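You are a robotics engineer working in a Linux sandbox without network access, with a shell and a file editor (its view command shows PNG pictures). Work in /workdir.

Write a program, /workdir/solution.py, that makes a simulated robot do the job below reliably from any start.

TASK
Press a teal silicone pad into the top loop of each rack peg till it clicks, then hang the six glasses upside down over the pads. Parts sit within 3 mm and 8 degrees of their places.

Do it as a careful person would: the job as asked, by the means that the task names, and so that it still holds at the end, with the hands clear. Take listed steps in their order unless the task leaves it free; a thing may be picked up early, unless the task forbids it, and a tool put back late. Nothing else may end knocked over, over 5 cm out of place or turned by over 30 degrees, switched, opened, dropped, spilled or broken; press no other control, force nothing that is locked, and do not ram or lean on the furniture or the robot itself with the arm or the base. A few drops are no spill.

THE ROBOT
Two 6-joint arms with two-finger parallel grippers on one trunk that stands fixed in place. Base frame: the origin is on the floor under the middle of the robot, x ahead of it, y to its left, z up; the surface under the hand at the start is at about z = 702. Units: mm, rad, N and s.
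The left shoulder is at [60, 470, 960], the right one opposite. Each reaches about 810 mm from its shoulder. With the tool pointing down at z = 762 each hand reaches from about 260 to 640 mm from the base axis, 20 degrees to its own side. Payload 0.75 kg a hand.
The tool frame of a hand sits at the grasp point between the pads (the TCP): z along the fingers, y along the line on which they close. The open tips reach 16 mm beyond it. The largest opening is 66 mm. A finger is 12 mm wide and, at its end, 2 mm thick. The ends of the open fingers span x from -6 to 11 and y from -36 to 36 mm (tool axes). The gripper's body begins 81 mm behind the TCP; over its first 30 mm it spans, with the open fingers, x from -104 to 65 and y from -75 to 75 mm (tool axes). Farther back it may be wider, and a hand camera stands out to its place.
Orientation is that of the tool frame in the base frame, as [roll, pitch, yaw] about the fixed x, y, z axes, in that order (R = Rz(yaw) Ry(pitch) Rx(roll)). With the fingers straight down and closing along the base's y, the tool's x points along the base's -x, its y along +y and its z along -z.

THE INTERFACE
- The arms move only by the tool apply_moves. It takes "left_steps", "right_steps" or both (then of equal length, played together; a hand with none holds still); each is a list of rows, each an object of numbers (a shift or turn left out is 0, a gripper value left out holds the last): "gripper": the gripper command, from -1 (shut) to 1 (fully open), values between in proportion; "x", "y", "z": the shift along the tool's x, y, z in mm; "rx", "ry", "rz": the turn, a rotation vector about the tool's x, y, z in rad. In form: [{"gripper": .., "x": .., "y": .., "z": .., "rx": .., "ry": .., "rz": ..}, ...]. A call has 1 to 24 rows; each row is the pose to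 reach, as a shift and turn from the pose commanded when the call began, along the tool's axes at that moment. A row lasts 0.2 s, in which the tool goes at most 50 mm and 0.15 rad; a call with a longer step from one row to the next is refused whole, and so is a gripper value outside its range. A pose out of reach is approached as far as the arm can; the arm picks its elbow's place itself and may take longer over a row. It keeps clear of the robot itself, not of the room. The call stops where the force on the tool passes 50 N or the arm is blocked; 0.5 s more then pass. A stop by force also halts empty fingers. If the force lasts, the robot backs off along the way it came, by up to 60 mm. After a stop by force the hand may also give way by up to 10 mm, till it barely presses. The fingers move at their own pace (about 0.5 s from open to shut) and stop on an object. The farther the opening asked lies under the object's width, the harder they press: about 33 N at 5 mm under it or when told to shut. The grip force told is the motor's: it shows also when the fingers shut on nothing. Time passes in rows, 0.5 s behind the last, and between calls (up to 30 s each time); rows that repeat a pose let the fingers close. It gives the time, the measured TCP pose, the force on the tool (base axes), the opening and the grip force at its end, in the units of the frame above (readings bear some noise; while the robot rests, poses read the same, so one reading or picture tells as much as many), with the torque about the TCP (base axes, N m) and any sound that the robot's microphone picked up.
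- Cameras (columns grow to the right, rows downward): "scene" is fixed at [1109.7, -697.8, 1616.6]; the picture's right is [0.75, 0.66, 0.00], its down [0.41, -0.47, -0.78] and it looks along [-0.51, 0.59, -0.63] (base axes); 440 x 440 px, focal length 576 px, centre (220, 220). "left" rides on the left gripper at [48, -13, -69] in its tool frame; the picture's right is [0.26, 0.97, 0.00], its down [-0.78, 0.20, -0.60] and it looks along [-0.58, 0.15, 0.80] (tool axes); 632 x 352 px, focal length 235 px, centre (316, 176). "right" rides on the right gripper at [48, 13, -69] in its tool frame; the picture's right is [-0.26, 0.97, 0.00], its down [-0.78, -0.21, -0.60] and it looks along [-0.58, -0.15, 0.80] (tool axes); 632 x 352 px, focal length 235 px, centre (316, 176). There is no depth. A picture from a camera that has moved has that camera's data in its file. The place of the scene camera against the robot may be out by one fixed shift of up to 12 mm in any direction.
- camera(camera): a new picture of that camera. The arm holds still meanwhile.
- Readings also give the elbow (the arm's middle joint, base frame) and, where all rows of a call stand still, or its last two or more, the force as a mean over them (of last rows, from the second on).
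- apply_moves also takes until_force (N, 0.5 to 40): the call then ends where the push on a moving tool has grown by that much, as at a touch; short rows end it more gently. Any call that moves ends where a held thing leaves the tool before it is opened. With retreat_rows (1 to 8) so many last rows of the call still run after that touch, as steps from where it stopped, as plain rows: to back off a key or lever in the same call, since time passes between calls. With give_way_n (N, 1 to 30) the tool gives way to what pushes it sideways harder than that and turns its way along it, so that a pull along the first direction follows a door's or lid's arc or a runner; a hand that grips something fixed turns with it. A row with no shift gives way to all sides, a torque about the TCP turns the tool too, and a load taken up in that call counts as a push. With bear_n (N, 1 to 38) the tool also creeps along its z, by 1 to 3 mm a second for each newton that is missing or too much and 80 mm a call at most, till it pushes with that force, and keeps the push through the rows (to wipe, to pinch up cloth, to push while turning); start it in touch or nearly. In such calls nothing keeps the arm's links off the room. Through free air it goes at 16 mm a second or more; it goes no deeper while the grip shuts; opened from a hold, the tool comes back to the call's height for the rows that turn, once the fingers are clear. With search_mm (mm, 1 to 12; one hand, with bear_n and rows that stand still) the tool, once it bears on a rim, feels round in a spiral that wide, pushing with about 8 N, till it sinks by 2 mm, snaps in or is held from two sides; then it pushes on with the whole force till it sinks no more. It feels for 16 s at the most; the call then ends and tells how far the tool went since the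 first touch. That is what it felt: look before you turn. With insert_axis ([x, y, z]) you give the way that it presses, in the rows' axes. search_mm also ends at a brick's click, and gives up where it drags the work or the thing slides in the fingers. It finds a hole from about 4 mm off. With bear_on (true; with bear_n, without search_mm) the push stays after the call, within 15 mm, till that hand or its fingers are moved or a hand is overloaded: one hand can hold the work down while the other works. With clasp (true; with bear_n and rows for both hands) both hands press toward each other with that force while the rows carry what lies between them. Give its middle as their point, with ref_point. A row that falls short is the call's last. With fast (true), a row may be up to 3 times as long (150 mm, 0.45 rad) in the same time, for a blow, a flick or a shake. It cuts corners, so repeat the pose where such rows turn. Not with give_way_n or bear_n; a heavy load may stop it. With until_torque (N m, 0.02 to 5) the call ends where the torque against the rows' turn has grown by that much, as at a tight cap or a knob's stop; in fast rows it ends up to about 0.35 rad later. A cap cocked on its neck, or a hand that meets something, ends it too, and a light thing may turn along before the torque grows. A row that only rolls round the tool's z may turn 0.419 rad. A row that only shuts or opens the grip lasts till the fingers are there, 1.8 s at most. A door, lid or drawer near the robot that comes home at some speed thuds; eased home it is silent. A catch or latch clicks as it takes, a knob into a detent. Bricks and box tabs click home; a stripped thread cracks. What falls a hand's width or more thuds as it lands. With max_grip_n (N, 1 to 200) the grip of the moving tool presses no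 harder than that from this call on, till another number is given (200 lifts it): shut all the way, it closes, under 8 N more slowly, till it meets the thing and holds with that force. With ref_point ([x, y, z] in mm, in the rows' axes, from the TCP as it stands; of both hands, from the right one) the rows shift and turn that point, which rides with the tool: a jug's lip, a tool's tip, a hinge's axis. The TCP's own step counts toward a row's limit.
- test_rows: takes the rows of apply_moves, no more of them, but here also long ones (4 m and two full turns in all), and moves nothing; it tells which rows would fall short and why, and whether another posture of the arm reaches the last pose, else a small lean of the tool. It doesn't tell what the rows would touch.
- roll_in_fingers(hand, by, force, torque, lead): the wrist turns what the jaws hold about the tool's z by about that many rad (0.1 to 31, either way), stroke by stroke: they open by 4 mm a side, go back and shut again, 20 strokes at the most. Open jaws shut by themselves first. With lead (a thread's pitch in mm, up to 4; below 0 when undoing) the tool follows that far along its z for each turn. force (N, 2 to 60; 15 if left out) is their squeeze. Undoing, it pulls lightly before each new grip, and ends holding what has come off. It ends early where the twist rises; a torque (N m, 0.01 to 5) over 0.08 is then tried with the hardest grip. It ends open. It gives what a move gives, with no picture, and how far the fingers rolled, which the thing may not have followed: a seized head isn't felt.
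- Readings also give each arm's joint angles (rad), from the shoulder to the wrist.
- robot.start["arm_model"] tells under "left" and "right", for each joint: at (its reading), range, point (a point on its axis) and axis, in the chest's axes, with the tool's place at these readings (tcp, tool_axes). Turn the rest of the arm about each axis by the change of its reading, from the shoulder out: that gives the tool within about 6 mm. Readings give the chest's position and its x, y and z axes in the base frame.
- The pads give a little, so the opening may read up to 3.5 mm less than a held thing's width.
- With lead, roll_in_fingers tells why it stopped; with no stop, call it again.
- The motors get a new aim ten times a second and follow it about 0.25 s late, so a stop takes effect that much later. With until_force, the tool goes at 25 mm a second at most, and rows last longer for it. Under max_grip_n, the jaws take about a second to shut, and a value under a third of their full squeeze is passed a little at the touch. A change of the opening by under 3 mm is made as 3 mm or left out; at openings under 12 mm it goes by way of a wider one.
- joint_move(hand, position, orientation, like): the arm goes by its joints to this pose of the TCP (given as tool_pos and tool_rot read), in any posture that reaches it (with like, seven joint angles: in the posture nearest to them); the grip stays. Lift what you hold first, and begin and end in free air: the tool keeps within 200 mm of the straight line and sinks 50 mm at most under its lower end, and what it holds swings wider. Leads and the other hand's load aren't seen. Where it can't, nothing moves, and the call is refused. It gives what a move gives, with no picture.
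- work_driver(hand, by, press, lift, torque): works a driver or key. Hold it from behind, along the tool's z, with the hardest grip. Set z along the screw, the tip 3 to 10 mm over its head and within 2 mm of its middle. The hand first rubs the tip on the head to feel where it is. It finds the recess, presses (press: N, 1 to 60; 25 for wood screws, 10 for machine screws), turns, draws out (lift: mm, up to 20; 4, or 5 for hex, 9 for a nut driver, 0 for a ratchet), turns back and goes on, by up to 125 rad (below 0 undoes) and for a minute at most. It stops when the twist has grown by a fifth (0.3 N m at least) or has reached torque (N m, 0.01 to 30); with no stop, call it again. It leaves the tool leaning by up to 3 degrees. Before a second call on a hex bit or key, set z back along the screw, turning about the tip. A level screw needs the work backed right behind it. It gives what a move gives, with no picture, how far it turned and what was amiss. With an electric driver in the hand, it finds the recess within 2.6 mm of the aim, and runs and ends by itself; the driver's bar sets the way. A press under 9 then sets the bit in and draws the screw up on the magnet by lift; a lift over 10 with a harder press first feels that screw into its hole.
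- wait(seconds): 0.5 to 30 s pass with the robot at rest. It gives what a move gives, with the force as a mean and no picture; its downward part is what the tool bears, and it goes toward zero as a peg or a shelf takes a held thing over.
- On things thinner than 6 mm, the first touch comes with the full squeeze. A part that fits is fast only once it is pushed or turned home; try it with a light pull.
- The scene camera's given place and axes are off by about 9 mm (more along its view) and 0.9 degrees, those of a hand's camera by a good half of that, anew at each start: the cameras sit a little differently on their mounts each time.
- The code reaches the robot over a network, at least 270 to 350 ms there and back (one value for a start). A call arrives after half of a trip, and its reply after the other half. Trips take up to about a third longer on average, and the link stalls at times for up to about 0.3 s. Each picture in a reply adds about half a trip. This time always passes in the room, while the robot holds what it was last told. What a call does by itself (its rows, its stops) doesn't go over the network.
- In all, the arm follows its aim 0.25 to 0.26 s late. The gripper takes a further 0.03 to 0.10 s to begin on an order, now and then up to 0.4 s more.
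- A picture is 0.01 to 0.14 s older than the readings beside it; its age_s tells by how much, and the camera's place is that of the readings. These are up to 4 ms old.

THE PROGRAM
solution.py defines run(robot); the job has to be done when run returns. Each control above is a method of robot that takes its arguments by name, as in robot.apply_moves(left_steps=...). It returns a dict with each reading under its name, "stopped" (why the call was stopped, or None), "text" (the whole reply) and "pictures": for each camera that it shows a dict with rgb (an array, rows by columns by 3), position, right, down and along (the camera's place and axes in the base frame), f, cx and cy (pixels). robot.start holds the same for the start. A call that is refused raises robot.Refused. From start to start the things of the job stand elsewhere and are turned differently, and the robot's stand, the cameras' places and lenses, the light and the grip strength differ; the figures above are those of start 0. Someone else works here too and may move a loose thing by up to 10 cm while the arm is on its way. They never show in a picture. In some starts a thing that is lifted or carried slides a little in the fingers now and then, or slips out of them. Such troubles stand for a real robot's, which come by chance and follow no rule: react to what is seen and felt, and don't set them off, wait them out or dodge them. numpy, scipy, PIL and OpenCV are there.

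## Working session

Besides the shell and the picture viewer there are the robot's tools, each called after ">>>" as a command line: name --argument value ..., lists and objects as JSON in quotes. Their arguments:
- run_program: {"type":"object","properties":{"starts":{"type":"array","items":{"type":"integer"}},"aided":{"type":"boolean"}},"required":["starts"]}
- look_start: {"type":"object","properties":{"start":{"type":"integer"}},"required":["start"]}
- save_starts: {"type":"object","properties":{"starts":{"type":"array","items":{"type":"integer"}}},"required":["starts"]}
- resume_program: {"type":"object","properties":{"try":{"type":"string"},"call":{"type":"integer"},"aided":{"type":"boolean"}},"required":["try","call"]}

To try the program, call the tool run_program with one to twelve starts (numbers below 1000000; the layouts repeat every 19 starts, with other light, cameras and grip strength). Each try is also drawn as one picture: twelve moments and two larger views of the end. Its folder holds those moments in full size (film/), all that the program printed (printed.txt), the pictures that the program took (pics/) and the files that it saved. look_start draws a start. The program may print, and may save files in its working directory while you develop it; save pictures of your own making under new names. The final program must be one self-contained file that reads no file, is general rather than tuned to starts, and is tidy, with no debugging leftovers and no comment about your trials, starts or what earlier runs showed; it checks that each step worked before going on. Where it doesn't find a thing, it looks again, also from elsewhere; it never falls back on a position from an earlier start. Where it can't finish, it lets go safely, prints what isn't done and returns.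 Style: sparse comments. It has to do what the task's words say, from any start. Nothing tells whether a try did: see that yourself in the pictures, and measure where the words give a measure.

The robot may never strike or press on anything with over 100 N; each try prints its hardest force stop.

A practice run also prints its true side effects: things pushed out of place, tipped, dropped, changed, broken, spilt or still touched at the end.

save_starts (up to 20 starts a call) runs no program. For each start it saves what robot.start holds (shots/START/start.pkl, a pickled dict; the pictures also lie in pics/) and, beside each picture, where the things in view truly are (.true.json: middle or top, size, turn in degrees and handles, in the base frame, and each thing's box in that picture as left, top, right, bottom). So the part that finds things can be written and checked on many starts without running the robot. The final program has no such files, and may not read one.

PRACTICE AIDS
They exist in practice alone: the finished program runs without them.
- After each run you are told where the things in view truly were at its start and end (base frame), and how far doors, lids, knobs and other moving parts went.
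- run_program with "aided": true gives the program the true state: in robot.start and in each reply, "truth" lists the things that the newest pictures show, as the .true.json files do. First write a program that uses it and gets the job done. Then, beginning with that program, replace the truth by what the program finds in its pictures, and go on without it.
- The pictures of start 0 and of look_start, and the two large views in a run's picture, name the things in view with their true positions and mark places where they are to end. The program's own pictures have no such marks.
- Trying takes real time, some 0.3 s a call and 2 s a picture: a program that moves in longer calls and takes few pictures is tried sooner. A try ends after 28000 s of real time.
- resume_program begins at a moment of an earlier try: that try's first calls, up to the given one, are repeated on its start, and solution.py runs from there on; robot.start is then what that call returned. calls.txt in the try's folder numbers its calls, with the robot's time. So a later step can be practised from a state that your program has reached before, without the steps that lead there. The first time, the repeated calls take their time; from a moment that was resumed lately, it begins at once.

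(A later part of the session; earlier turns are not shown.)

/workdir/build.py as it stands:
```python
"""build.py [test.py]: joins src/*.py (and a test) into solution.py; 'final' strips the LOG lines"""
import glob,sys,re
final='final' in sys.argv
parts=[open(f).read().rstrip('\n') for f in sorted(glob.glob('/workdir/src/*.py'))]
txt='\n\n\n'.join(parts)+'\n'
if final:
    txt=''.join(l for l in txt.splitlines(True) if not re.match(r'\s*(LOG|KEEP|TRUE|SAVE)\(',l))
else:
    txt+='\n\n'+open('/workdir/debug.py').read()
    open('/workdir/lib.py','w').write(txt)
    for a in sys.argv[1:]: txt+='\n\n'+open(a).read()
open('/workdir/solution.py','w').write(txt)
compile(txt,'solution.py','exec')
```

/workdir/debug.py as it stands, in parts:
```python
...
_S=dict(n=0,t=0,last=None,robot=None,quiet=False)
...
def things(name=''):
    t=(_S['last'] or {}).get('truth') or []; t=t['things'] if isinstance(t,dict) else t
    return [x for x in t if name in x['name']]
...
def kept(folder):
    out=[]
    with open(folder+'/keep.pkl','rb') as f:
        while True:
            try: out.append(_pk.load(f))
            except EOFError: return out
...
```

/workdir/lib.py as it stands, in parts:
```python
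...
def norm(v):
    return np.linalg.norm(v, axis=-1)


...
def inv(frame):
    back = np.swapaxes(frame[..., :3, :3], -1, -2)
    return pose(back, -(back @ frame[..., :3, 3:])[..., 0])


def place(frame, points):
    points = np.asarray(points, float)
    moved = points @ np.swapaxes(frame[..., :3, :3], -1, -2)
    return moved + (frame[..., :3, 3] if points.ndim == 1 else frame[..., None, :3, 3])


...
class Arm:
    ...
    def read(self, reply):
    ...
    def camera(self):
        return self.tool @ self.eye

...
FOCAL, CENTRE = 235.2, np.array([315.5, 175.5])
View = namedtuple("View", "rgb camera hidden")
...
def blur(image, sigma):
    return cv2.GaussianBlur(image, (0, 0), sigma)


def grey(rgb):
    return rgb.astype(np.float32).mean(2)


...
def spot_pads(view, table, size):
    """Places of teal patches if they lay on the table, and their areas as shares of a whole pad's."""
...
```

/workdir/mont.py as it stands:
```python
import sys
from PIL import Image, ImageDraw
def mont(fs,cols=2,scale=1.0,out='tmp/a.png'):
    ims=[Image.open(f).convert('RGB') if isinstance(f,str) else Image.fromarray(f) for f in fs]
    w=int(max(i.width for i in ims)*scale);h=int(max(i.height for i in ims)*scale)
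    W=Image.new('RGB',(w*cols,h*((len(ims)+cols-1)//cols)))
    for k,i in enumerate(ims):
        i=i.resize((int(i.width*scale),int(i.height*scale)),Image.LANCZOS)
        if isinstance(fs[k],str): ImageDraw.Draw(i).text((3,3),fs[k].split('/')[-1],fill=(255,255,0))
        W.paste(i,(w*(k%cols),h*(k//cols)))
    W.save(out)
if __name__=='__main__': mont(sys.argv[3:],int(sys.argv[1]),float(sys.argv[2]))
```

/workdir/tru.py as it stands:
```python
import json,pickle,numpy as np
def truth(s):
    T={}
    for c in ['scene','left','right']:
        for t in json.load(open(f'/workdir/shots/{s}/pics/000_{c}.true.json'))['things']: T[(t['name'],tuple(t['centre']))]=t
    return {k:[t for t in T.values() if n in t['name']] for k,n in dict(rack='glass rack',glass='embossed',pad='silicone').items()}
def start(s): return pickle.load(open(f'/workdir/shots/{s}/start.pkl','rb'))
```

>>> run_program --starts '[2,9,12,14,32,36]' --aided true

```text
start 2: the program ran to its end; ended at 165 s after 77 calls; force stops 0; side effects: none; picture: runs/031_start2/film.png
truly, at the start (base frame, mm): embossed glass middle [259.0, 490.0, 761.0], turned 22.0 degrees; embossed glass middle [445.0, 540.0, 761.0], turned -26.0 degrees; embossed glass middle [372.0, 335.0, 761.0], turned 56.0 degrees; embossed glass middle [343.0, 184.0, 761.0], turned 13.0 degrees; embossed glass middle [528.0, 464.0, 761.0], turned 91.0 degrees; embossed glass middle [675.0, 288.0, 761.0], turned 121.0 degrees; silicone pad middle [417.0, -72.0, 717.0], turned 109.0 degrees; silicone pad middle [513.0, -118.0, 717.0], turned 129.0 degrees; silicone pad middle [334.0, 44.0, 717.0], turned 163.0 degrees; silicone pad middle [454.0, -173.0, 717.0], turned 102.0 degrees; silicone pad middle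 [593.0, -56.0, 717.0], turned -61.0 degrees; silicone pad middle [540.0, -197.0, 717.0], turned -145.0 degrees; glass rack middle [521.0, 138.0, 823.0], turned -72.0 degrees; drip tray middle [521.0, 138.0, 717.0], turned -72.0 degrees
truly, at the end (base frame, mm): embossed glass middle [259.0, 490.0, 761.0], turned 22.0 degrees; embossed glass middle [445.0, 540.0, 761.0], turned -26.0 degrees; embossed glass middle [372.0, 335.0, 761.0], turned 56.0 degrees; embossed glass middle [343.0, 184.0, 761.0], turned 13.0 degrees; embossed glass middle [528.0, 464.0, 761.0], turned 91.0 degrees; embossed glass middle [675.0, 288.0, 761.0], turned 121.0 degrees; silicone pad middle [417.0, -72.0, 717.0], turned 109.0 degrees; silicone pad middle [513.0, -118.0, 717.0], turned 129.0 degrees; silicone pad middle [334.0, 44.0, 717.0], turned 163.0 degrees; silicone pad middle [454.0, -173.0, 717.0], turned 102.0 degrees; silicone pad middle [593.0, -56.0, 717.0], turned -61.0 degrees; silicone pad middle [540.0, -197.0, 717.0], turned -145.0 degrees; crisp box middle [583.0, -407.0, 733.0], turned -93.0 degrees; glass rack middle [521.0, 138.0, 823.0], turned -72.0 degrees
truly, parts that move: tea box flap turns from 0 (shut) to 160 (open) degrees: 150.3 at the start, 150.3 to 150.3 on the way, 150.3 at the end; bottle flip cap turns from 0 (shut) to 150 (open) degrees: 128 at the start, 128 to 128 on the way, 128 at the end

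start 9: the program ran to its end; ended at 168 s after 77 calls; force stops 0; side effects: none; picture: runs/031_start9/film.png
truly, at the start (base frame, mm): embossed glass middle [459.0, 292.0, 764.0], turned -23.0 degrees; embossed glass middle [584.0, 236.0, 764.0], turned -82.0 degrees; embossed glass middle [435.0, 168.0, 764.0], turned -66.0 degrees; embossed glass middle [403.0, -25.0, 764.0], turned -168.0 degrees; embossed glass middle [708.0, 176.0, 764.0], turned 45.0 degrees; embossed glass middle [639.0, 39.0, 764.0], turned 82.0 degrees; silicone pad middle [406.0, -121.0, 720.0], turned 60.0 degrees; silicone pad middle [400.0, -209.0, 720.0], turned -142.0 degrees; silicone pad middle [198.0, -437.0, 720.0], turned -70.0 degrees; silicone pad middle [461.0, -389.0, 720.0], turned -159.0 degrees; silicone pad middle [387.0, -373.0, 720.0], turned 40.0 degrees; silicone pad middle [374.0, -303.0, 720.0], turned -49.0 degrees; glass rack middle [560.0, -154.0, 826.0], turned -97.0 degrees; drip tray middle [560.0, -154.0, 719.0], turned -97.0 degrees
truly, at the end (base frame, mm): embossed glass middle [459.0, 292.0, 764.0], turned -23.0 degrees; embossed glass middle [584.0, 236.0, 764.0], turned -82.0 degrees; embossed glass middle [435.0, 168.0, 764.0], turned -66.0 degrees; embossed glass middle [403.0, -25.0, 764.0], turned -168.0 degrees; embossed glass middle [708.0, 176.0, 764.0], turned 45.0 degrees; embossed glass middle [639.0, 39.0, 764.0], turned 82.0 degrees; silicone pad middle [406.0, -121.0, 720.0], turned 60.0 degrees; silicone pad middle [400.0, -209.0, 720.0], turned -142.0 degrees; silicone pad middle [198.0, -437.0, 720.0], turned -70.0 degrees; silicone pad middle [461.0, -389.0, 720.0], turned -159.0 degrees; silicone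 pad middle [387.0, -373.0, 720.0], turned 40.0 degrees; silicone pad middle [374.0, -303.0, 720.0], turned -49.0 degrees; folded paper middle [502.0, -448.0, 717.0], its own corners [[513.0, -386.0, 724.0], [485.0, -509.0, 712.0], [492.0, -511.0, 712.0], [518.0, -387.0, 724.0]], 100% lying open; folded paper middle [541.0, -504.0, 715.0], its own corners [[566.0, -447.0, 712.0], [510.0, -558.0, 719.0], [517.0, -561.0, 719.0], [571.0, -449.0, 712.0]], 100% lying open; folded paper middle [558.0, -489.0, 719.0], its own corners [[500.0, -469.0, 717.0], [580.0, -517.0, 717.0], [594.0, -483.0, 715.0], [502.0, -464.0, 717.0]], 100% lying open; glass rack middle [560.0, -154.0, 826.0], turned -97.0 degrees

start 12: the program crashed; ended at 131 s after 59 calls; force stops 0; side effects: none; picture: runs/031_start12/film.png
truly, at the start (base frame, mm): embossed glass middle [375.0, 415.0, 748.0], turned -102.0 degrees; embossed glass middle [510.0, 428.0, 748.0], turned -69.0 degrees; embossed glass middle [401.0, 299.0, 748.0], turned 99.0 degrees; embossed glass middle [557.0, 191.0, 748.0], turned 30.0 degrees; embossed glass middle [520.0, 316.0, 748.0], turned -84.0 degrees; embossed glass middle [758.0, 328.0, 748.0], turned -66.0 degrees; silicone pad middle [624.0, -192.0, 704.0], turned -137.0 degrees; silicone pad middle [509.0, -183.0, 704.0], turned 108.0 degrees; silicone pad middle [404.0, -7.0, 704.0], turned 83.0 degrees; silicone pad middle [584.0, -353.0, 704.0], turned 80.0 degrees; silicone pad middle [450.0, -90.0, 704.0], turned -59.0 degrees; silicone pad middle [476.0, -311.0, 704.0], turned -98.0 degrees; glass rack middle [593.0, 11.0, 811.0], turned -78.0 degrees; drip tray middle [593.0, 11.0, 704.0], turned -78.0 degrees
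truly, at the end (base frame, mm): embossed glass middle [375.0, 415.0, 748.0], turned -102.0 degrees; embossed glass middle [510.0, 428.0, 748.0], turned -69.0 degrees; embossed glass middle [401.0, 299.0, 748.0], turned 99.0 degrees; embossed glass middle [557.0, 191.0, 748.0], turned 30.0 degrees; embossed glass middle [520.0, 316.0, 748.0], turned -84.0 degrees; embossed glass middle [758.0, 328.0, 748.0], turned -66.0 degrees; silicone pad middle [624.0, -192.0, 704.0], turned -137.0 degrees; silicone pad middle [509.0, -183.0, 704.0], turned 108.0 degrees; silicone pad middle [404.0, -7.0, 704.0], turned 83.0 degrees; silicone pad middle [584.0, -353.0, 704.0], turned 80.0 degrees; silicone pad middle [450.0, -90.0, 704.0], turned -59.0 degrees; silicone pad middle [476.0, -311.0, 704.0], turned -98.0 degrees
truly, parts that move: tea box flap turns from 0 (shut) to 160 (open) degrees: 134.4 at the start, 134.4 to 134.4 on the way, 134.4 at the end
Traceback (most recent call last):
  File "solution.py", line 900, in run
    robot=Spy(robot); cell=Cell(robot); views=cell.calibrate(); robot.camera(camera='scene'); gauge(cell); KEEP('all',table=cell.table,size=cell.size,rack=cell.rack)
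                                                                                              ~~~~~^^^^^^
  File "solution.py", line 862, in gauge
    t=things('glass rack')[0]; _S['W']=cell.rack@inv(pose(turn(2,(t['yaw']+90)*DEG),(*t['centre'][:2],t['foot_top_z'][0]))); LOG('gauge',_S['W'][:3,3],heading_of(_S['W'][:3,0])/DEG,'size',t['size'][0]/2.62)
      ~~~~~~~~~~~~~~~~~~~~^^^
IndexError: list index out of range

start 14: the program crashed; ended at 129 s after 59 calls; force stops 0; side effects: none; picture: runs/031_start14/film.png
truly, at the start (base frame, mm): embossed glass middle [410.0, 402.0, 749.0], turned -104.0 degrees; embossed glass middle [528.0, 443.0, 749.0], turned -64.0 degrees; embossed glass middle [444.0, 263.0, 749.0], turned -15.0 degrees; embossed glass middle [564.0, 204.0, 749.0], turned 24.0 degrees; embossed glass middle [653.0, 365.0, 749.0], turned 98.0 degrees; embossed glass middle [725.0, 223.0, 749.0], turned 86.0 degrees; silicone pad middle [457.0, -197.0, 705.0], turned -126.0 degrees; silicone pad middle [433.0, 13.0, 705.0], turned 116.0 degrees; silicone pad middle [363.0, -257.0, 705.0], turned 82.0 degrees; silicone pad middle [433.0, 126.0, 705.0], turned 74.0 degrees; silicone pad middle [438.0, -79.0, 705.0], turned -30.0 degrees; silicone pad middle [489.0, -284.0, 705.0], turned -123.0 degrees; glass rack middle [579.0, 20.0, 811.0], turned -84.0 degrees; drip tray middle [579.0, 20.0, 705.0], turned -84.0 degrees; folded paper middle [587.0, -280.0, 702.0], its own corners [[584.0, -217.0, 710.0], [584.0, -343.0, 697.0], [592.0, -343.0, 697.0], [590.0, -217.0, 710.0]], 100% lying open
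truly, at the end (base frame, mm): embossed glass middle [410.0, 402.0, 749.0], turned -104.0 degrees; embossed glass middle [528.0, 443.0, 749.0], turned -64.0 degrees; embossed glass middle [444.0, 263.0, 749.0], turned -15.0 degrees; embossed glass middle [564.0, 204.0, 749.0], turned 24.0 degrees; embossed glass middle [653.0, 365.0, 749.0], turned 98.0 degrees; embossed glass middle [725.0, 223.0, 749.0], turned 86.0 degrees; silicone pad middle [457.0, -197.0, 705.0], turned -126.0 degrees; silicone pad middle [433.0, 13.0, 705.0], turned 116.0 degrees; silicone pad middle [363.0, -257.0, 705.0], turned 82.0 degrees; silicone pad middle [433.0, 126.0, 705.0], turned 74.0 degrees; silicone pad middle [438.0, -79.0, 705.0], turned -30.0 degrees; silicone pad middle [489.0, -284.0, 705.0], turned -123.0 degrees; crisp box middle [527.0, -526.0, 718.0], turned -105.0 degrees
truly, parts that move: tea box flap turns from 0 (shut) to 160 (open) degrees: 128.7 at the start, 128.7 to 128.7 on the way, 128.7 at the end
Traceback (most recent call last):
  File "solution.py", line 900, in run
    robot=Spy(robot); cell=Cell(robot); views=cell.calibrate(); robot.camera(camera='scene'); gauge(cell); KEEP('all',table=cell.table,size=cell.size,rack=cell.rack)
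                                                                                              ~~~~~^^^^^^
  File "solution.py", line 862, in gauge
    t=things('glass rack')[0]; _S['W']=cell.rack@inv(pose(turn(2,(t['yaw']+90)*DEG),(*t['centre'][:2],t['foot_top_z'][0]))); LOG('gauge',_S['W'][:3,3],heading_of(_S['W'][:3,0])/DEG,'size',t['size'][0]/2.62)
      ~~~~~~~~~~~~~~~~~~~~^^^
IndexError: list index out of range

start 32: the program crashed; ended at 131 s after 59 calls; force stops 0; side effects: none; picture: runs/031_start32/film.png
truly, at the start (base frame, mm): embossed glass middle [332.0, 488.0, 757.0], turned -32.0 degrees; embossed glass middle [673.0, 448.0, 757.0], turned -94.0 degrees; embossed glass middle [351.0, 362.0, 757.0], turned -69.0 degrees; embossed glass middle [348.0, 231.0, 757.0], turned -150.0 degrees; embossed glass middle [572.0, 375.0, 757.0], turned 95.0 degrees; embossed glass middle [683.0, 254.0, 757.0], turned -83.0 degrees; silicone pad middle [514.0, -230.0, 714.0], turned 104.0 degrees; silicone pad middle [573.0, -60.0, 714.0], turned -149.0 degrees; silicone pad middle [375.0, -251.0, 714.0], turned 134.0 degrees; silicone pad middle [396.0, 32.0, 714.0], turned 84.0 degrees; silicone pad middle [432.0, -67.0, 714.0], turned 12.0 degrees; silicone pad middle [516.0, -118.0, 714.0], turned 171.0 degrees; glass rack middle [536.0, 110.0, 818.0], turned -79.0 degrees
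truly, at the end (base frame, mm): embossed glass middle [332.0, 488.0, 757.0], turned -32.0 degrees; embossed glass middle [673.0, 448.0, 757.0], turned -94.0 degrees; embossed glass middle [351.0, 362.0, 757.0], turned -69.0 degrees; embossed glass middle [348.0, 231.0, 757.0], turned -150.0 degrees; embossed glass middle [572.0, 375.0, 757.0], turned 95.0 degrees; embossed glass middle [683.0, 254.0, 757.0], turned -83.0 degrees; silicone pad middle [514.0, -230.0, 714.0], turned 104.0 degrees; silicone pad middle [573.0, -60.0, 714.0], turned -149.0 degrees; silicone pad middle [375.0, -251.0, 714.0], turned 134.0 degrees; silicone pad middle [396.0, 32.0, 714.0], turned 84.0 degrees; silicone pad middle [432.0, -67.0, 714.0], turned 12.0 degrees; silicone pad middle [516.0, -118.0, 714.0], turned 171.0 degrees; tea box flap middle [571.0, -288.0, 781.0], turned to 143.0 degrees (shut 0.0, open 160.0); crisp box middle [537.0, -438.0, 729.0], turned -100.0 degrees
truly, parts that move: tea box flap turns from 0 (shut) to 160 (open) degrees: 143 at the start, 143 to 143 on the way, 143 at the end
Traceback (most recent call last):
  File "solution.py", line 900, in run
    robot=Spy(robot); cell=Cell(robot); views=cell.calibrate(); robot.camera(camera='scene'); gauge(cell); KEEP('all',table=cell.table,size=cell.size,rack=cell.rack)
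                                                                                              ~~~~~^^^^^^
  File "solution.py", line 862, in gauge
    t=things('glass rack')[0]; _S['W']=cell.rack@inv(pose(turn(2,(t['yaw']+90)*DEG),(*t['centre'][:2],t['foot_top_z'][0]))); LOG('gauge',_S['W'][:3,3],heading_of(_S['W'][:3,0])/DEG,'size',t['size'][0]/2.62)
      ~~~~~~~~~~~~~~~~~~~~^^^
IndexError: list index out of range

start 36: the program crashed; ended at 131 s after 59 calls; force stops 0; side effects: none; picture: runs/031_start36/film.png
truly, at the start (base frame, mm): embossed glass middle [369.0, 39.0, 763.0], turned 106.0 degrees; embossed glass middle [344.0, 448.0, 763.0], turned 0.0 degrees; embossed glass middle [403.0, 315.0, 763.0], turned 163.0 degrees; embossed glass middle [509.0, 199.0, 763.0], turned 33.0 degrees; embossed glass middle [706.0, 352.0, 763.0], turned 50.0 degrees; embossed glass middle [718.0, 194.0, 763.0], turned 98.0 degrees; silicone pad middle [380.0, -131.0, 720.0], turned 99.0 degrees; silicone pad middle [488.0, -195.0, 720.0], turned 101.0 degrees; silicone pad middle [352.0, -373.0, 720.0], turned 4.0 degrees; silicone pad middle [601.0, -157.0, 720.0], turned -21.0 degrees; silicone pad middle [533.0, -327.0, 720.0], turned -28.0 degrees; silicone pad middle [495.0, -270.0, 720.0], turned -51.0 degrees; glass rack middle [554.0, 20.0, 824.0], turned -75.0 degrees; drip tray middle [554.0, 20.0, 720.0], turned -75.0 degrees
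truly, at the end (base frame, mm): embossed glass middle [369.0, 39.0, 763.0], turned 106.0 degrees; embossed glass middle [344.0, 448.0, 763.0], turned 0.0 degrees; embossed glass middle [403.0, 315.0, 763.0], turned 163.0 degrees; embossed glass middle [509.0, 199.0, 763.0], turned 33.0 degrees; embossed glass middle [706.0, 352.0, 763.0], turned 50.0 degrees; embossed glass middle [718.0, 194.0, 763.0], turned 98.0 degrees; silicone pad middle [380.0, -131.0, 720.0], turned 99.0 degrees; silicone pad middle [488.0, -195.0, 720.0], turned 101.0 degrees; silicone pad middle [352.0, -373.0, 720.0], turned 4.0 degrees; silicone pad middle [601.0, -157.0, 720.0], turned -21.0 degrees; silicone pad middle [533.0, -327.0, 720.0], turned -28.0 degrees; silicone pad middle [495.0, -270.0, 720.0], turned -51.0 degrees
truly, parts that move: tea box flap turns from 0 (shut) to 160 (open) degrees: 130.6 at the start, 130.6 to 130.6 on the way, 130.6 at the end; bottle flip cap turns from 0 (shut) to 150 (open) degrees: 140.8 at the start, 140.8 to 140.8 on the way, 140.8 at the end
Traceback (most recent call last):
  File "solution.py", line 900, in run
    robot=Spy(robot); cell=Cell(robot); views=cell.calibrate(); robot.camera(camera='scene'); gauge(cell); KEEP('all',table=cell.table,size=cell.size,rack=cell.rack)
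                                                                                              ~~~~~^^^^^^
  File "solution.py", line 862, in gauge
    t=things('glass rack')[0]; _S['W']=cell.rack@inv(pose(turn(2,(t['yaw']+90)*DEG),(*t['centre'][:2],t['foot_top_z'][0]))); LOG('gauge',_S['W'][:3,3],heading_of(_S['W'][:3,0])/DEG,'size',t['size'][0]/2.62)
      ~~~~~~~~~~~~~~~~~~~~^^^
IndexError: list index out of range
```

```bash
cd /workdir && for d in runs/031*; do echo $d; grep -v sight $d/log.txt; grep sight $d/log.txt | awk '{printf "%s/%s ",$5,$NF}'; echo; done
```

```text
runs/031_start12
7 10 eye left [ 3.49 -3.61  4.79 -6.64 -1.58  5.53] 0.96
15 23 eye right [ -6.1  -12.25  -0.2    2.92  -1.24   0.66] 0.98
18 30 find [43, 128, 39, 72]
58 130 rack [591.83   8.59 696.39] 12.01 99.4 zero [-0.08 -0.68  0.35  1.01 -1.19  2.16] [-1.56 -0.24 -0.4   3.48  1.89  2.72]
141/5.59 142/5.45 156/3.37 132/3.61 177/13.98 130/0.67 144/3.17 138/2.66 185/2.92 175/4.41 177/2.64 140/3.79 176/2.1 156/1.95 172/0.55 171/0.2 
runs/031_start14
7 9 eye left [ 0.66  0.42 -3.13  2.8   2.64 -1.57] 0.98
15 22 eye right [ 3.51  2.46  4.05 -1.91  3.3  -3.77] 0.98
18 29 find [187, 190, 81, 130]
58 129 rack [569.88  15.86 697.83] 5.74 98.68 zero [-1.07 -0.36 -0.04  4.45  2.19 -3.5 ] [ 0.46  0.44  0.77 -1.59  1.58 -0.58]
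184/2.71 165/1.04 162/6.09 148/4.71 194/2.85 181/5.06 187/3.76 164/11.98 203/8.56 188/7.65 181/0.5 155/0.34 205/3.17 173/4.92 203/1.8 171/1.03 
runs/031_start2
7 9 eye left [-4.32  0.33 -6.4   0.2   4.36  4.31] 0.92
15 22 eye right [-4.39 -3.91 -2.87  5.67  2.38 16.98] 0.94
18 29 find [57, 121, 47, 63]
58 130 rack [520.99 136.56 708.05] 17.39 99.47 zero [ 1.55 -0.2   0.33 -4.08 -1.32 -0.03] [-0.24 -0.01  0.05 -0.57  1.65  0.79]
59 130 gauge [-1.44  4.1  -0.95] -0.61 size 100.0
77 165 SAVED 77 
158/0.81 202/1.34 165/5.37 149/4.01 184/5.99 154/0.8 171/3.22 154/1.79 174/6.79 166/2.23 163/1.43 140/5.23 179/2.78 172/1.81 178/0.54 173/0.29 
runs/031_start32
7 9 eye left [-3.64 -1.92  4.45 -8.55  0.05 10.24] 0.89
15 22 eye right [ 3.6  -2.31  0.09  3.02 -4.05  8.82] 0.94
18 29 find [60, 140, 42, 81]
58 130 rack [537.15 108.15 706.38] 11.17 97.28 zero [ 1.2   0.12 -0.16 -2.72 -1.   -0.67] [-0.06  0.14  0.2  -0.77  0.64 -5.09]
179/1.56 211/5.74 164/2.35 143/3.19 186/1.93 153/6.73 191/4.03 167/5.06 150/4.9 135/1.14 153/1.33 134/2.75 167/1.88 136/6.42 162/1.24 140/0.67 
runs/031_start36
7 10 eye left [-8.49 -2.2   7.36  4.29 -3.72  8.69] 0.93
15 23 eye right [-0.29 -5.87 -1.95  1.72 -0.79  9.68] 0.95
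18 30 find [33, 135, 40, 94]
58 130 rack [548.36  23.13 710.26] 15.47 96.46 zero [ 1.04 -0.41  0.44 -3.92  1.26 -0.71] [-0.03 -0.08 -0.34  0.16  1.99  2.04]
137/2.39 130/6.89 143/0.78 133/3.87 181/2.79 128/0.61 144/4.61 149/1.32 168/4.63 155/4.87 157/0.98 146/4.31 167/3.97 161/1.41 168/0.52 172/0.71 
runs/031_start9
7 10 eye left [-10.4    5.73  -0.38  -2.56  -2.    -4.28] 0.97
15 23 eye right [-3.15 -8.55 -4.16 -3.29 -5.07  7.58] 0.91
18 30 find [124, 124, 102, 87]
58 132 rack [ 560.72 -150.86  710.77] -6.64 99.57 zero [ 0.22 -0.24  0.51 -1.17 -0.3  -2.81] [ 0.03  0.33 -0.33  0.53  0.04  2.64]
59 132 gauge [-0.25 -0.43 -1.23] 0.36 size 100.0
77 167 SAVED 77 
134/0.88 132/4.13 131/7.64 116/1.54 170/2.58 135/1.25 171/3.55 145/2.44 171/0.95 166/6.02 168/1.59 129/3.29 181/4.28 129/2.69 176/2.74 152/0.21 
```

```bash
cd /workdir && python - <<'E'
p='debug.py'; s=open(p).read()
s=s.replace("t=things('glass rack')[0]; _S","t=_S['robot'].start.get('truth')\n    if not t: return\n    t=[x for x in (t['things'] if isinstance(t,dict) else t) if x['name']=='glass rack'][0]; _S")
open(p,'w').write(s)
from lib import *
K=kept('runs/031_start2')
from mont import mont
mont([k['view'][0] for k in K if k['tag']=='survey'][:4],2,1.0)
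E
```

```text
(no output)
```

View /workdir/tmp/a.png

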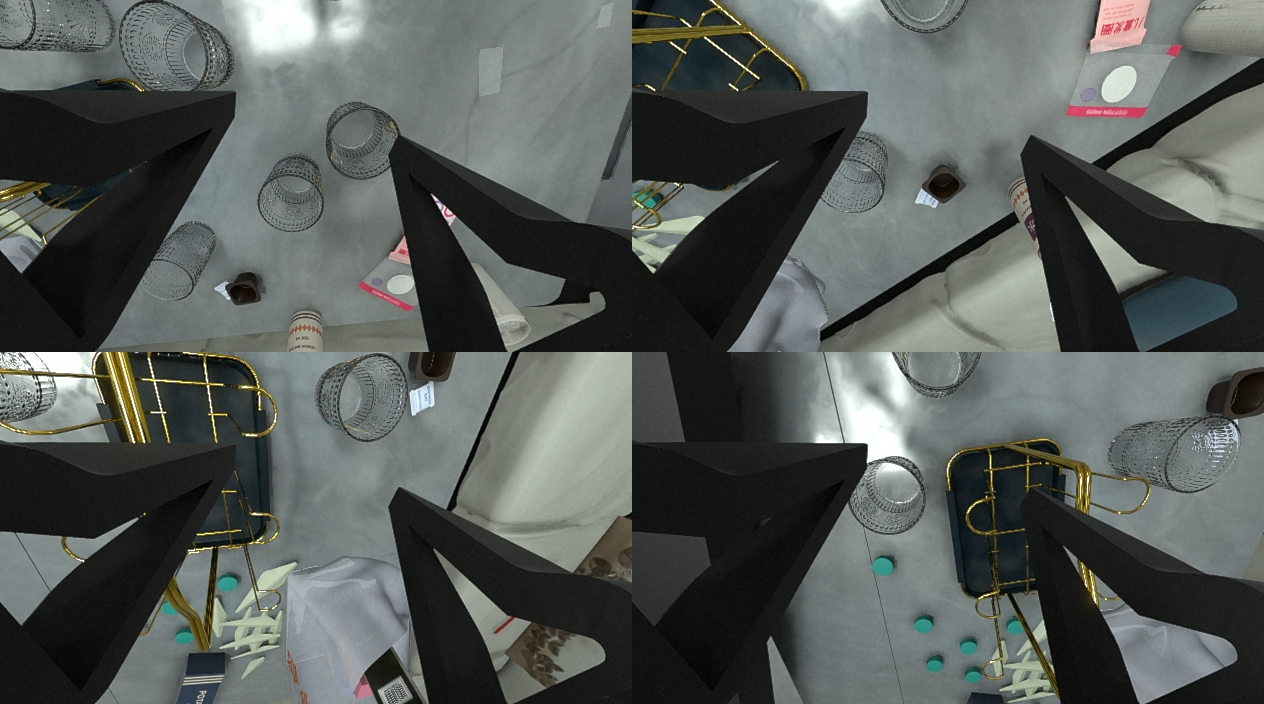

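```bash
cd /workdir && cat > src/f_glass.py <<'E'
# ---- Glasses: the origin is the middle of the foot, z points to the mouth

GLASS_HEIGHT, GLASS_RIM, GLASS_BASE = 104.0, 40.3, 12.0


def line_field(image, sigma):
    """Rows that give, times (1, cos 2a, sin 2a), how clearly a dark line with its normal at angle a passes a pixel."""
    soft = blur(np.log(image + 12), sigma)
    xx, xy, yy = (cv2.Sobel(soft, cv2.CV_32F, i, 2 - i) * sigma ** 2 / 4 for i in (2, 1, 0))
    return np.dstack([xx + yy, xx - yy, 2 * xy]) / (2 * np.sqrt(xx ** 2 + 2 * xy ** 2 + yy ** 2) + 0.03)[..., None]


def rim_votes(view, corner, shape, step, radius):
    """For a level grid of places: how well a rim there shows in this view, and how much of it isn't hidden."""
    local = inv(view.camera) @ np.c_[[0, step, 0, 0], [step, 0, 0, 0], np.r_[corner, 1]]
    warp = np.c_[FOCAL * np.eye(3)[:, :2], np.r_[CENTRE, 1]] @ local[:3]
    flat, shown = (cv2.warpPerspective(image, warp, shape[::-1], flags=cv2.INTER_LINEAR | cv2.WARP_INVERSE_MAP)
                   for image in (grey(view.rgb), np.float32(~view.hidden)))
    rows, columns = np.ogrid[:shape[0], :shape[1]]
    x, y, height = (view.camera[:3, 3] - corner) / step
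    shown *= (np.hypot(rows - x, columns - y) < 1.6 * height) & (warp[2, 0] * columns + warp[2, 1] * rows > -warp[2, 2])
    shown = cv2.erode(shown, np.ones((5, 5)))
    field = line_field(flat, 1.5 / step) * shown[..., None]
    rows, columns = np.mgrid[-1:1:(2 * int(radius / step) + 5) * 1j, -1:1:(2 * int(radius / step) + 5) * 1j]
    band = np.maximum(1 - np.abs(np.hypot(rows, columns) * (len(rows) // 2) - radius / step), 0)
    band, angle = band / band.sum(), 2 * np.arctan2(rows, columns)
    votes = sum(cv2.filter2D(field[..., i], -1, band * wave) for i, wave in enumerate((1, np.cos(angle), np.sin(angle))))
    return votes, cv2.filter2D(shown, -1, band)


def spot_glasses(views, low, high, table, size, step=1.5, slack=3.0):
    """Feet of upright glasses between two corners on the table, with their scores, the clearest first."""
    corner, shape = np.r_[low[:2], table + size * (GLASS_HEIGHT - 1)], tuple(np.int32(np.subtract(high, low)[:2] / step))
    votes, shown = 0, 0.3
    for view in views:
        more, seen = rim_votes(view, corner, shape, step, size * GLASS_RIM)
        votes = votes + seen * cv2.dilate(more, np.ones((2 * int(slack / step) + 1,) * 2))
        shown = shown + seen ** 2
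    score = blur(votes / shown, 0.5 + slack / step / 2)
    peaks = np.argwhere((score == ndimage.maximum_filter(score, int(100 / step))) & (score > 0.15))
    found = [(np.r_[corner[:2] + step * peak, table], score[tuple(peak)], shown[tuple(peak)]) for peak in peaks]
    return sorted(found, key=lambda f: -f[1])
E
python build.py; cat > t/o5.py <<'E'
import sys,time; sys.path.insert(0,'/workdir')
from lib import *
from tru import truth
for f in sys.argv[1:]:
    K=kept(f); A=K[0]; T=truth(int(f.split('start')[1])); G=place(A['W'],[t['centre'] for t in T['glass']]); P=place(A['W'],[t['centre'] for t in T['pad']])
    V=[View(*k['view']) for k in K if 'view' in k]
    for name,vs in (('cal',V[:16]),('all',V)):
        t=time.time(); F=spot_glasses(vs,(150,-250),(900,750),A['table'],A['size']); print(name,'%.1f s'%(time.time()-t))
        print([('%.0f %.2f %.1f'%(norm((G-p)[:,:2]).min(),s,n)) for p,s,n in F[:10]])
    S=[x for v in V for x in spot_pads(v,A['table'],A['size'])]
    for i in range(6): print(i,' '.join('%.0f/%.1f'%(norm((P-p)[:,:2]).min(),s) for p,s in S if norm((P-p)[:,:2]).argmin()==i))
E
python t/o5.py runs/031_start2 runs/031_start9
```

```text
cal 1.0 s
['2 0.59 5.9', '2 0.59 3.5', '4 0.54 3.3', '3 0.48 3.7', '3 0.37 0.9', '457 0.20 1.8', '506 0.18 1.6']
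all 1.5 s
['2 0.59 4.1', '1 0.59 7.4', '4 0.54 4.4', '3 0.51 6.1', '3 0.46 1.4', '280 0.16 1.4', '292 0.15 0.6']
0 11/0.3 1/0.8 1/0.9 1/1.0 1/1.0 1/1.0 1/0.9 0/1.0 6/0.6 1/1.0 0/1.0 2/1.0 1/0.9 3/0.9
1 2/1.0 2/1.0 2/0.9 1/0.9 2/0.9 2/1.0 2/0.9 3/0.8 1/0.9 3/0.9 8/0.4 2/0.9 3/1.0 1/1.0 3/0.9
2 0/0.9 1/0.9 2/0.8 0/0.8 1/1.0 1/1.0 1/1.0 1/1.0 0/1.0 2/1.0 1/0.9 10/0.4
3 2/1.0 1/1.0 1/0.9 2/1.0 1/1.0 1/0.9 3/0.9 1/0.9 2/1.0 2/1.0 0/1.0 11/0.4 1/0.9 2/0.9
4 2/1.0 2/1.0 2/1.0 2/1.0 1/0.9 3/0.8 1/0.9 2/0.7 5/0.6 3/0.9 9/0.4 2/1.0 4/0.8 2/0.9 4/0.9 2/0.9 4/1.0
5 2/1.0 2/1.0 2/1.0 2/0.9 2/1.0 1/1.0 2/1.0 3/0.8 4/0.5 3/1.0 1/0.9 2/1.0 0/1.0 2/0.9
cal 1.0 s
['2 0.55 6.7', '1 0.54 4.7', '4 0.54 2.3', '4 0.48 1.5', '2 0.47 1.9', '204 0.16 0.8', '103 0.15 0.5']
all 1.5 s
['1 0.54 6.9', '2 0.53 2.2', '2 0.52 3.1', '2 0.49 9.9', '4 0.46 4.2', '2 0.42 3.2', '436 0.17 1.3']
0 3/0.8 1/1.0 1/0.8 1/0.8 1/0.9 0/0.9 1/0.7 0/1.0 1/0.9 0/1.0 1/0.9 9/0.5 1/0.9 2/1.0 1/0.8 2/0.9
1 3/0.9 0/0.8 1/0.8 1/0.9 1/0.8 2/0.9 1/1.0 1/0.9 0/1.0 0/0.9 0/0.9 2/1.0 2/0.9
2 10/0.4 6/1.2 4/1.1
3 1/1.0 1/0.9 0/0.9 2/0.9 2/0.9 5/0.7 1/0.9 3/0.9 9/0.6 3/0.9
4 2/0.8 1/0.9 1/1.0 2/1.0 1/0.9 1/0.9 2/1.0 5/1.0 2/1.0
5 2/0.8 3/0.8 1/1.0 1/1.0 2/1.0 1/0.9 1/1.0 0/0.9 4/1.0 1/1.0
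```

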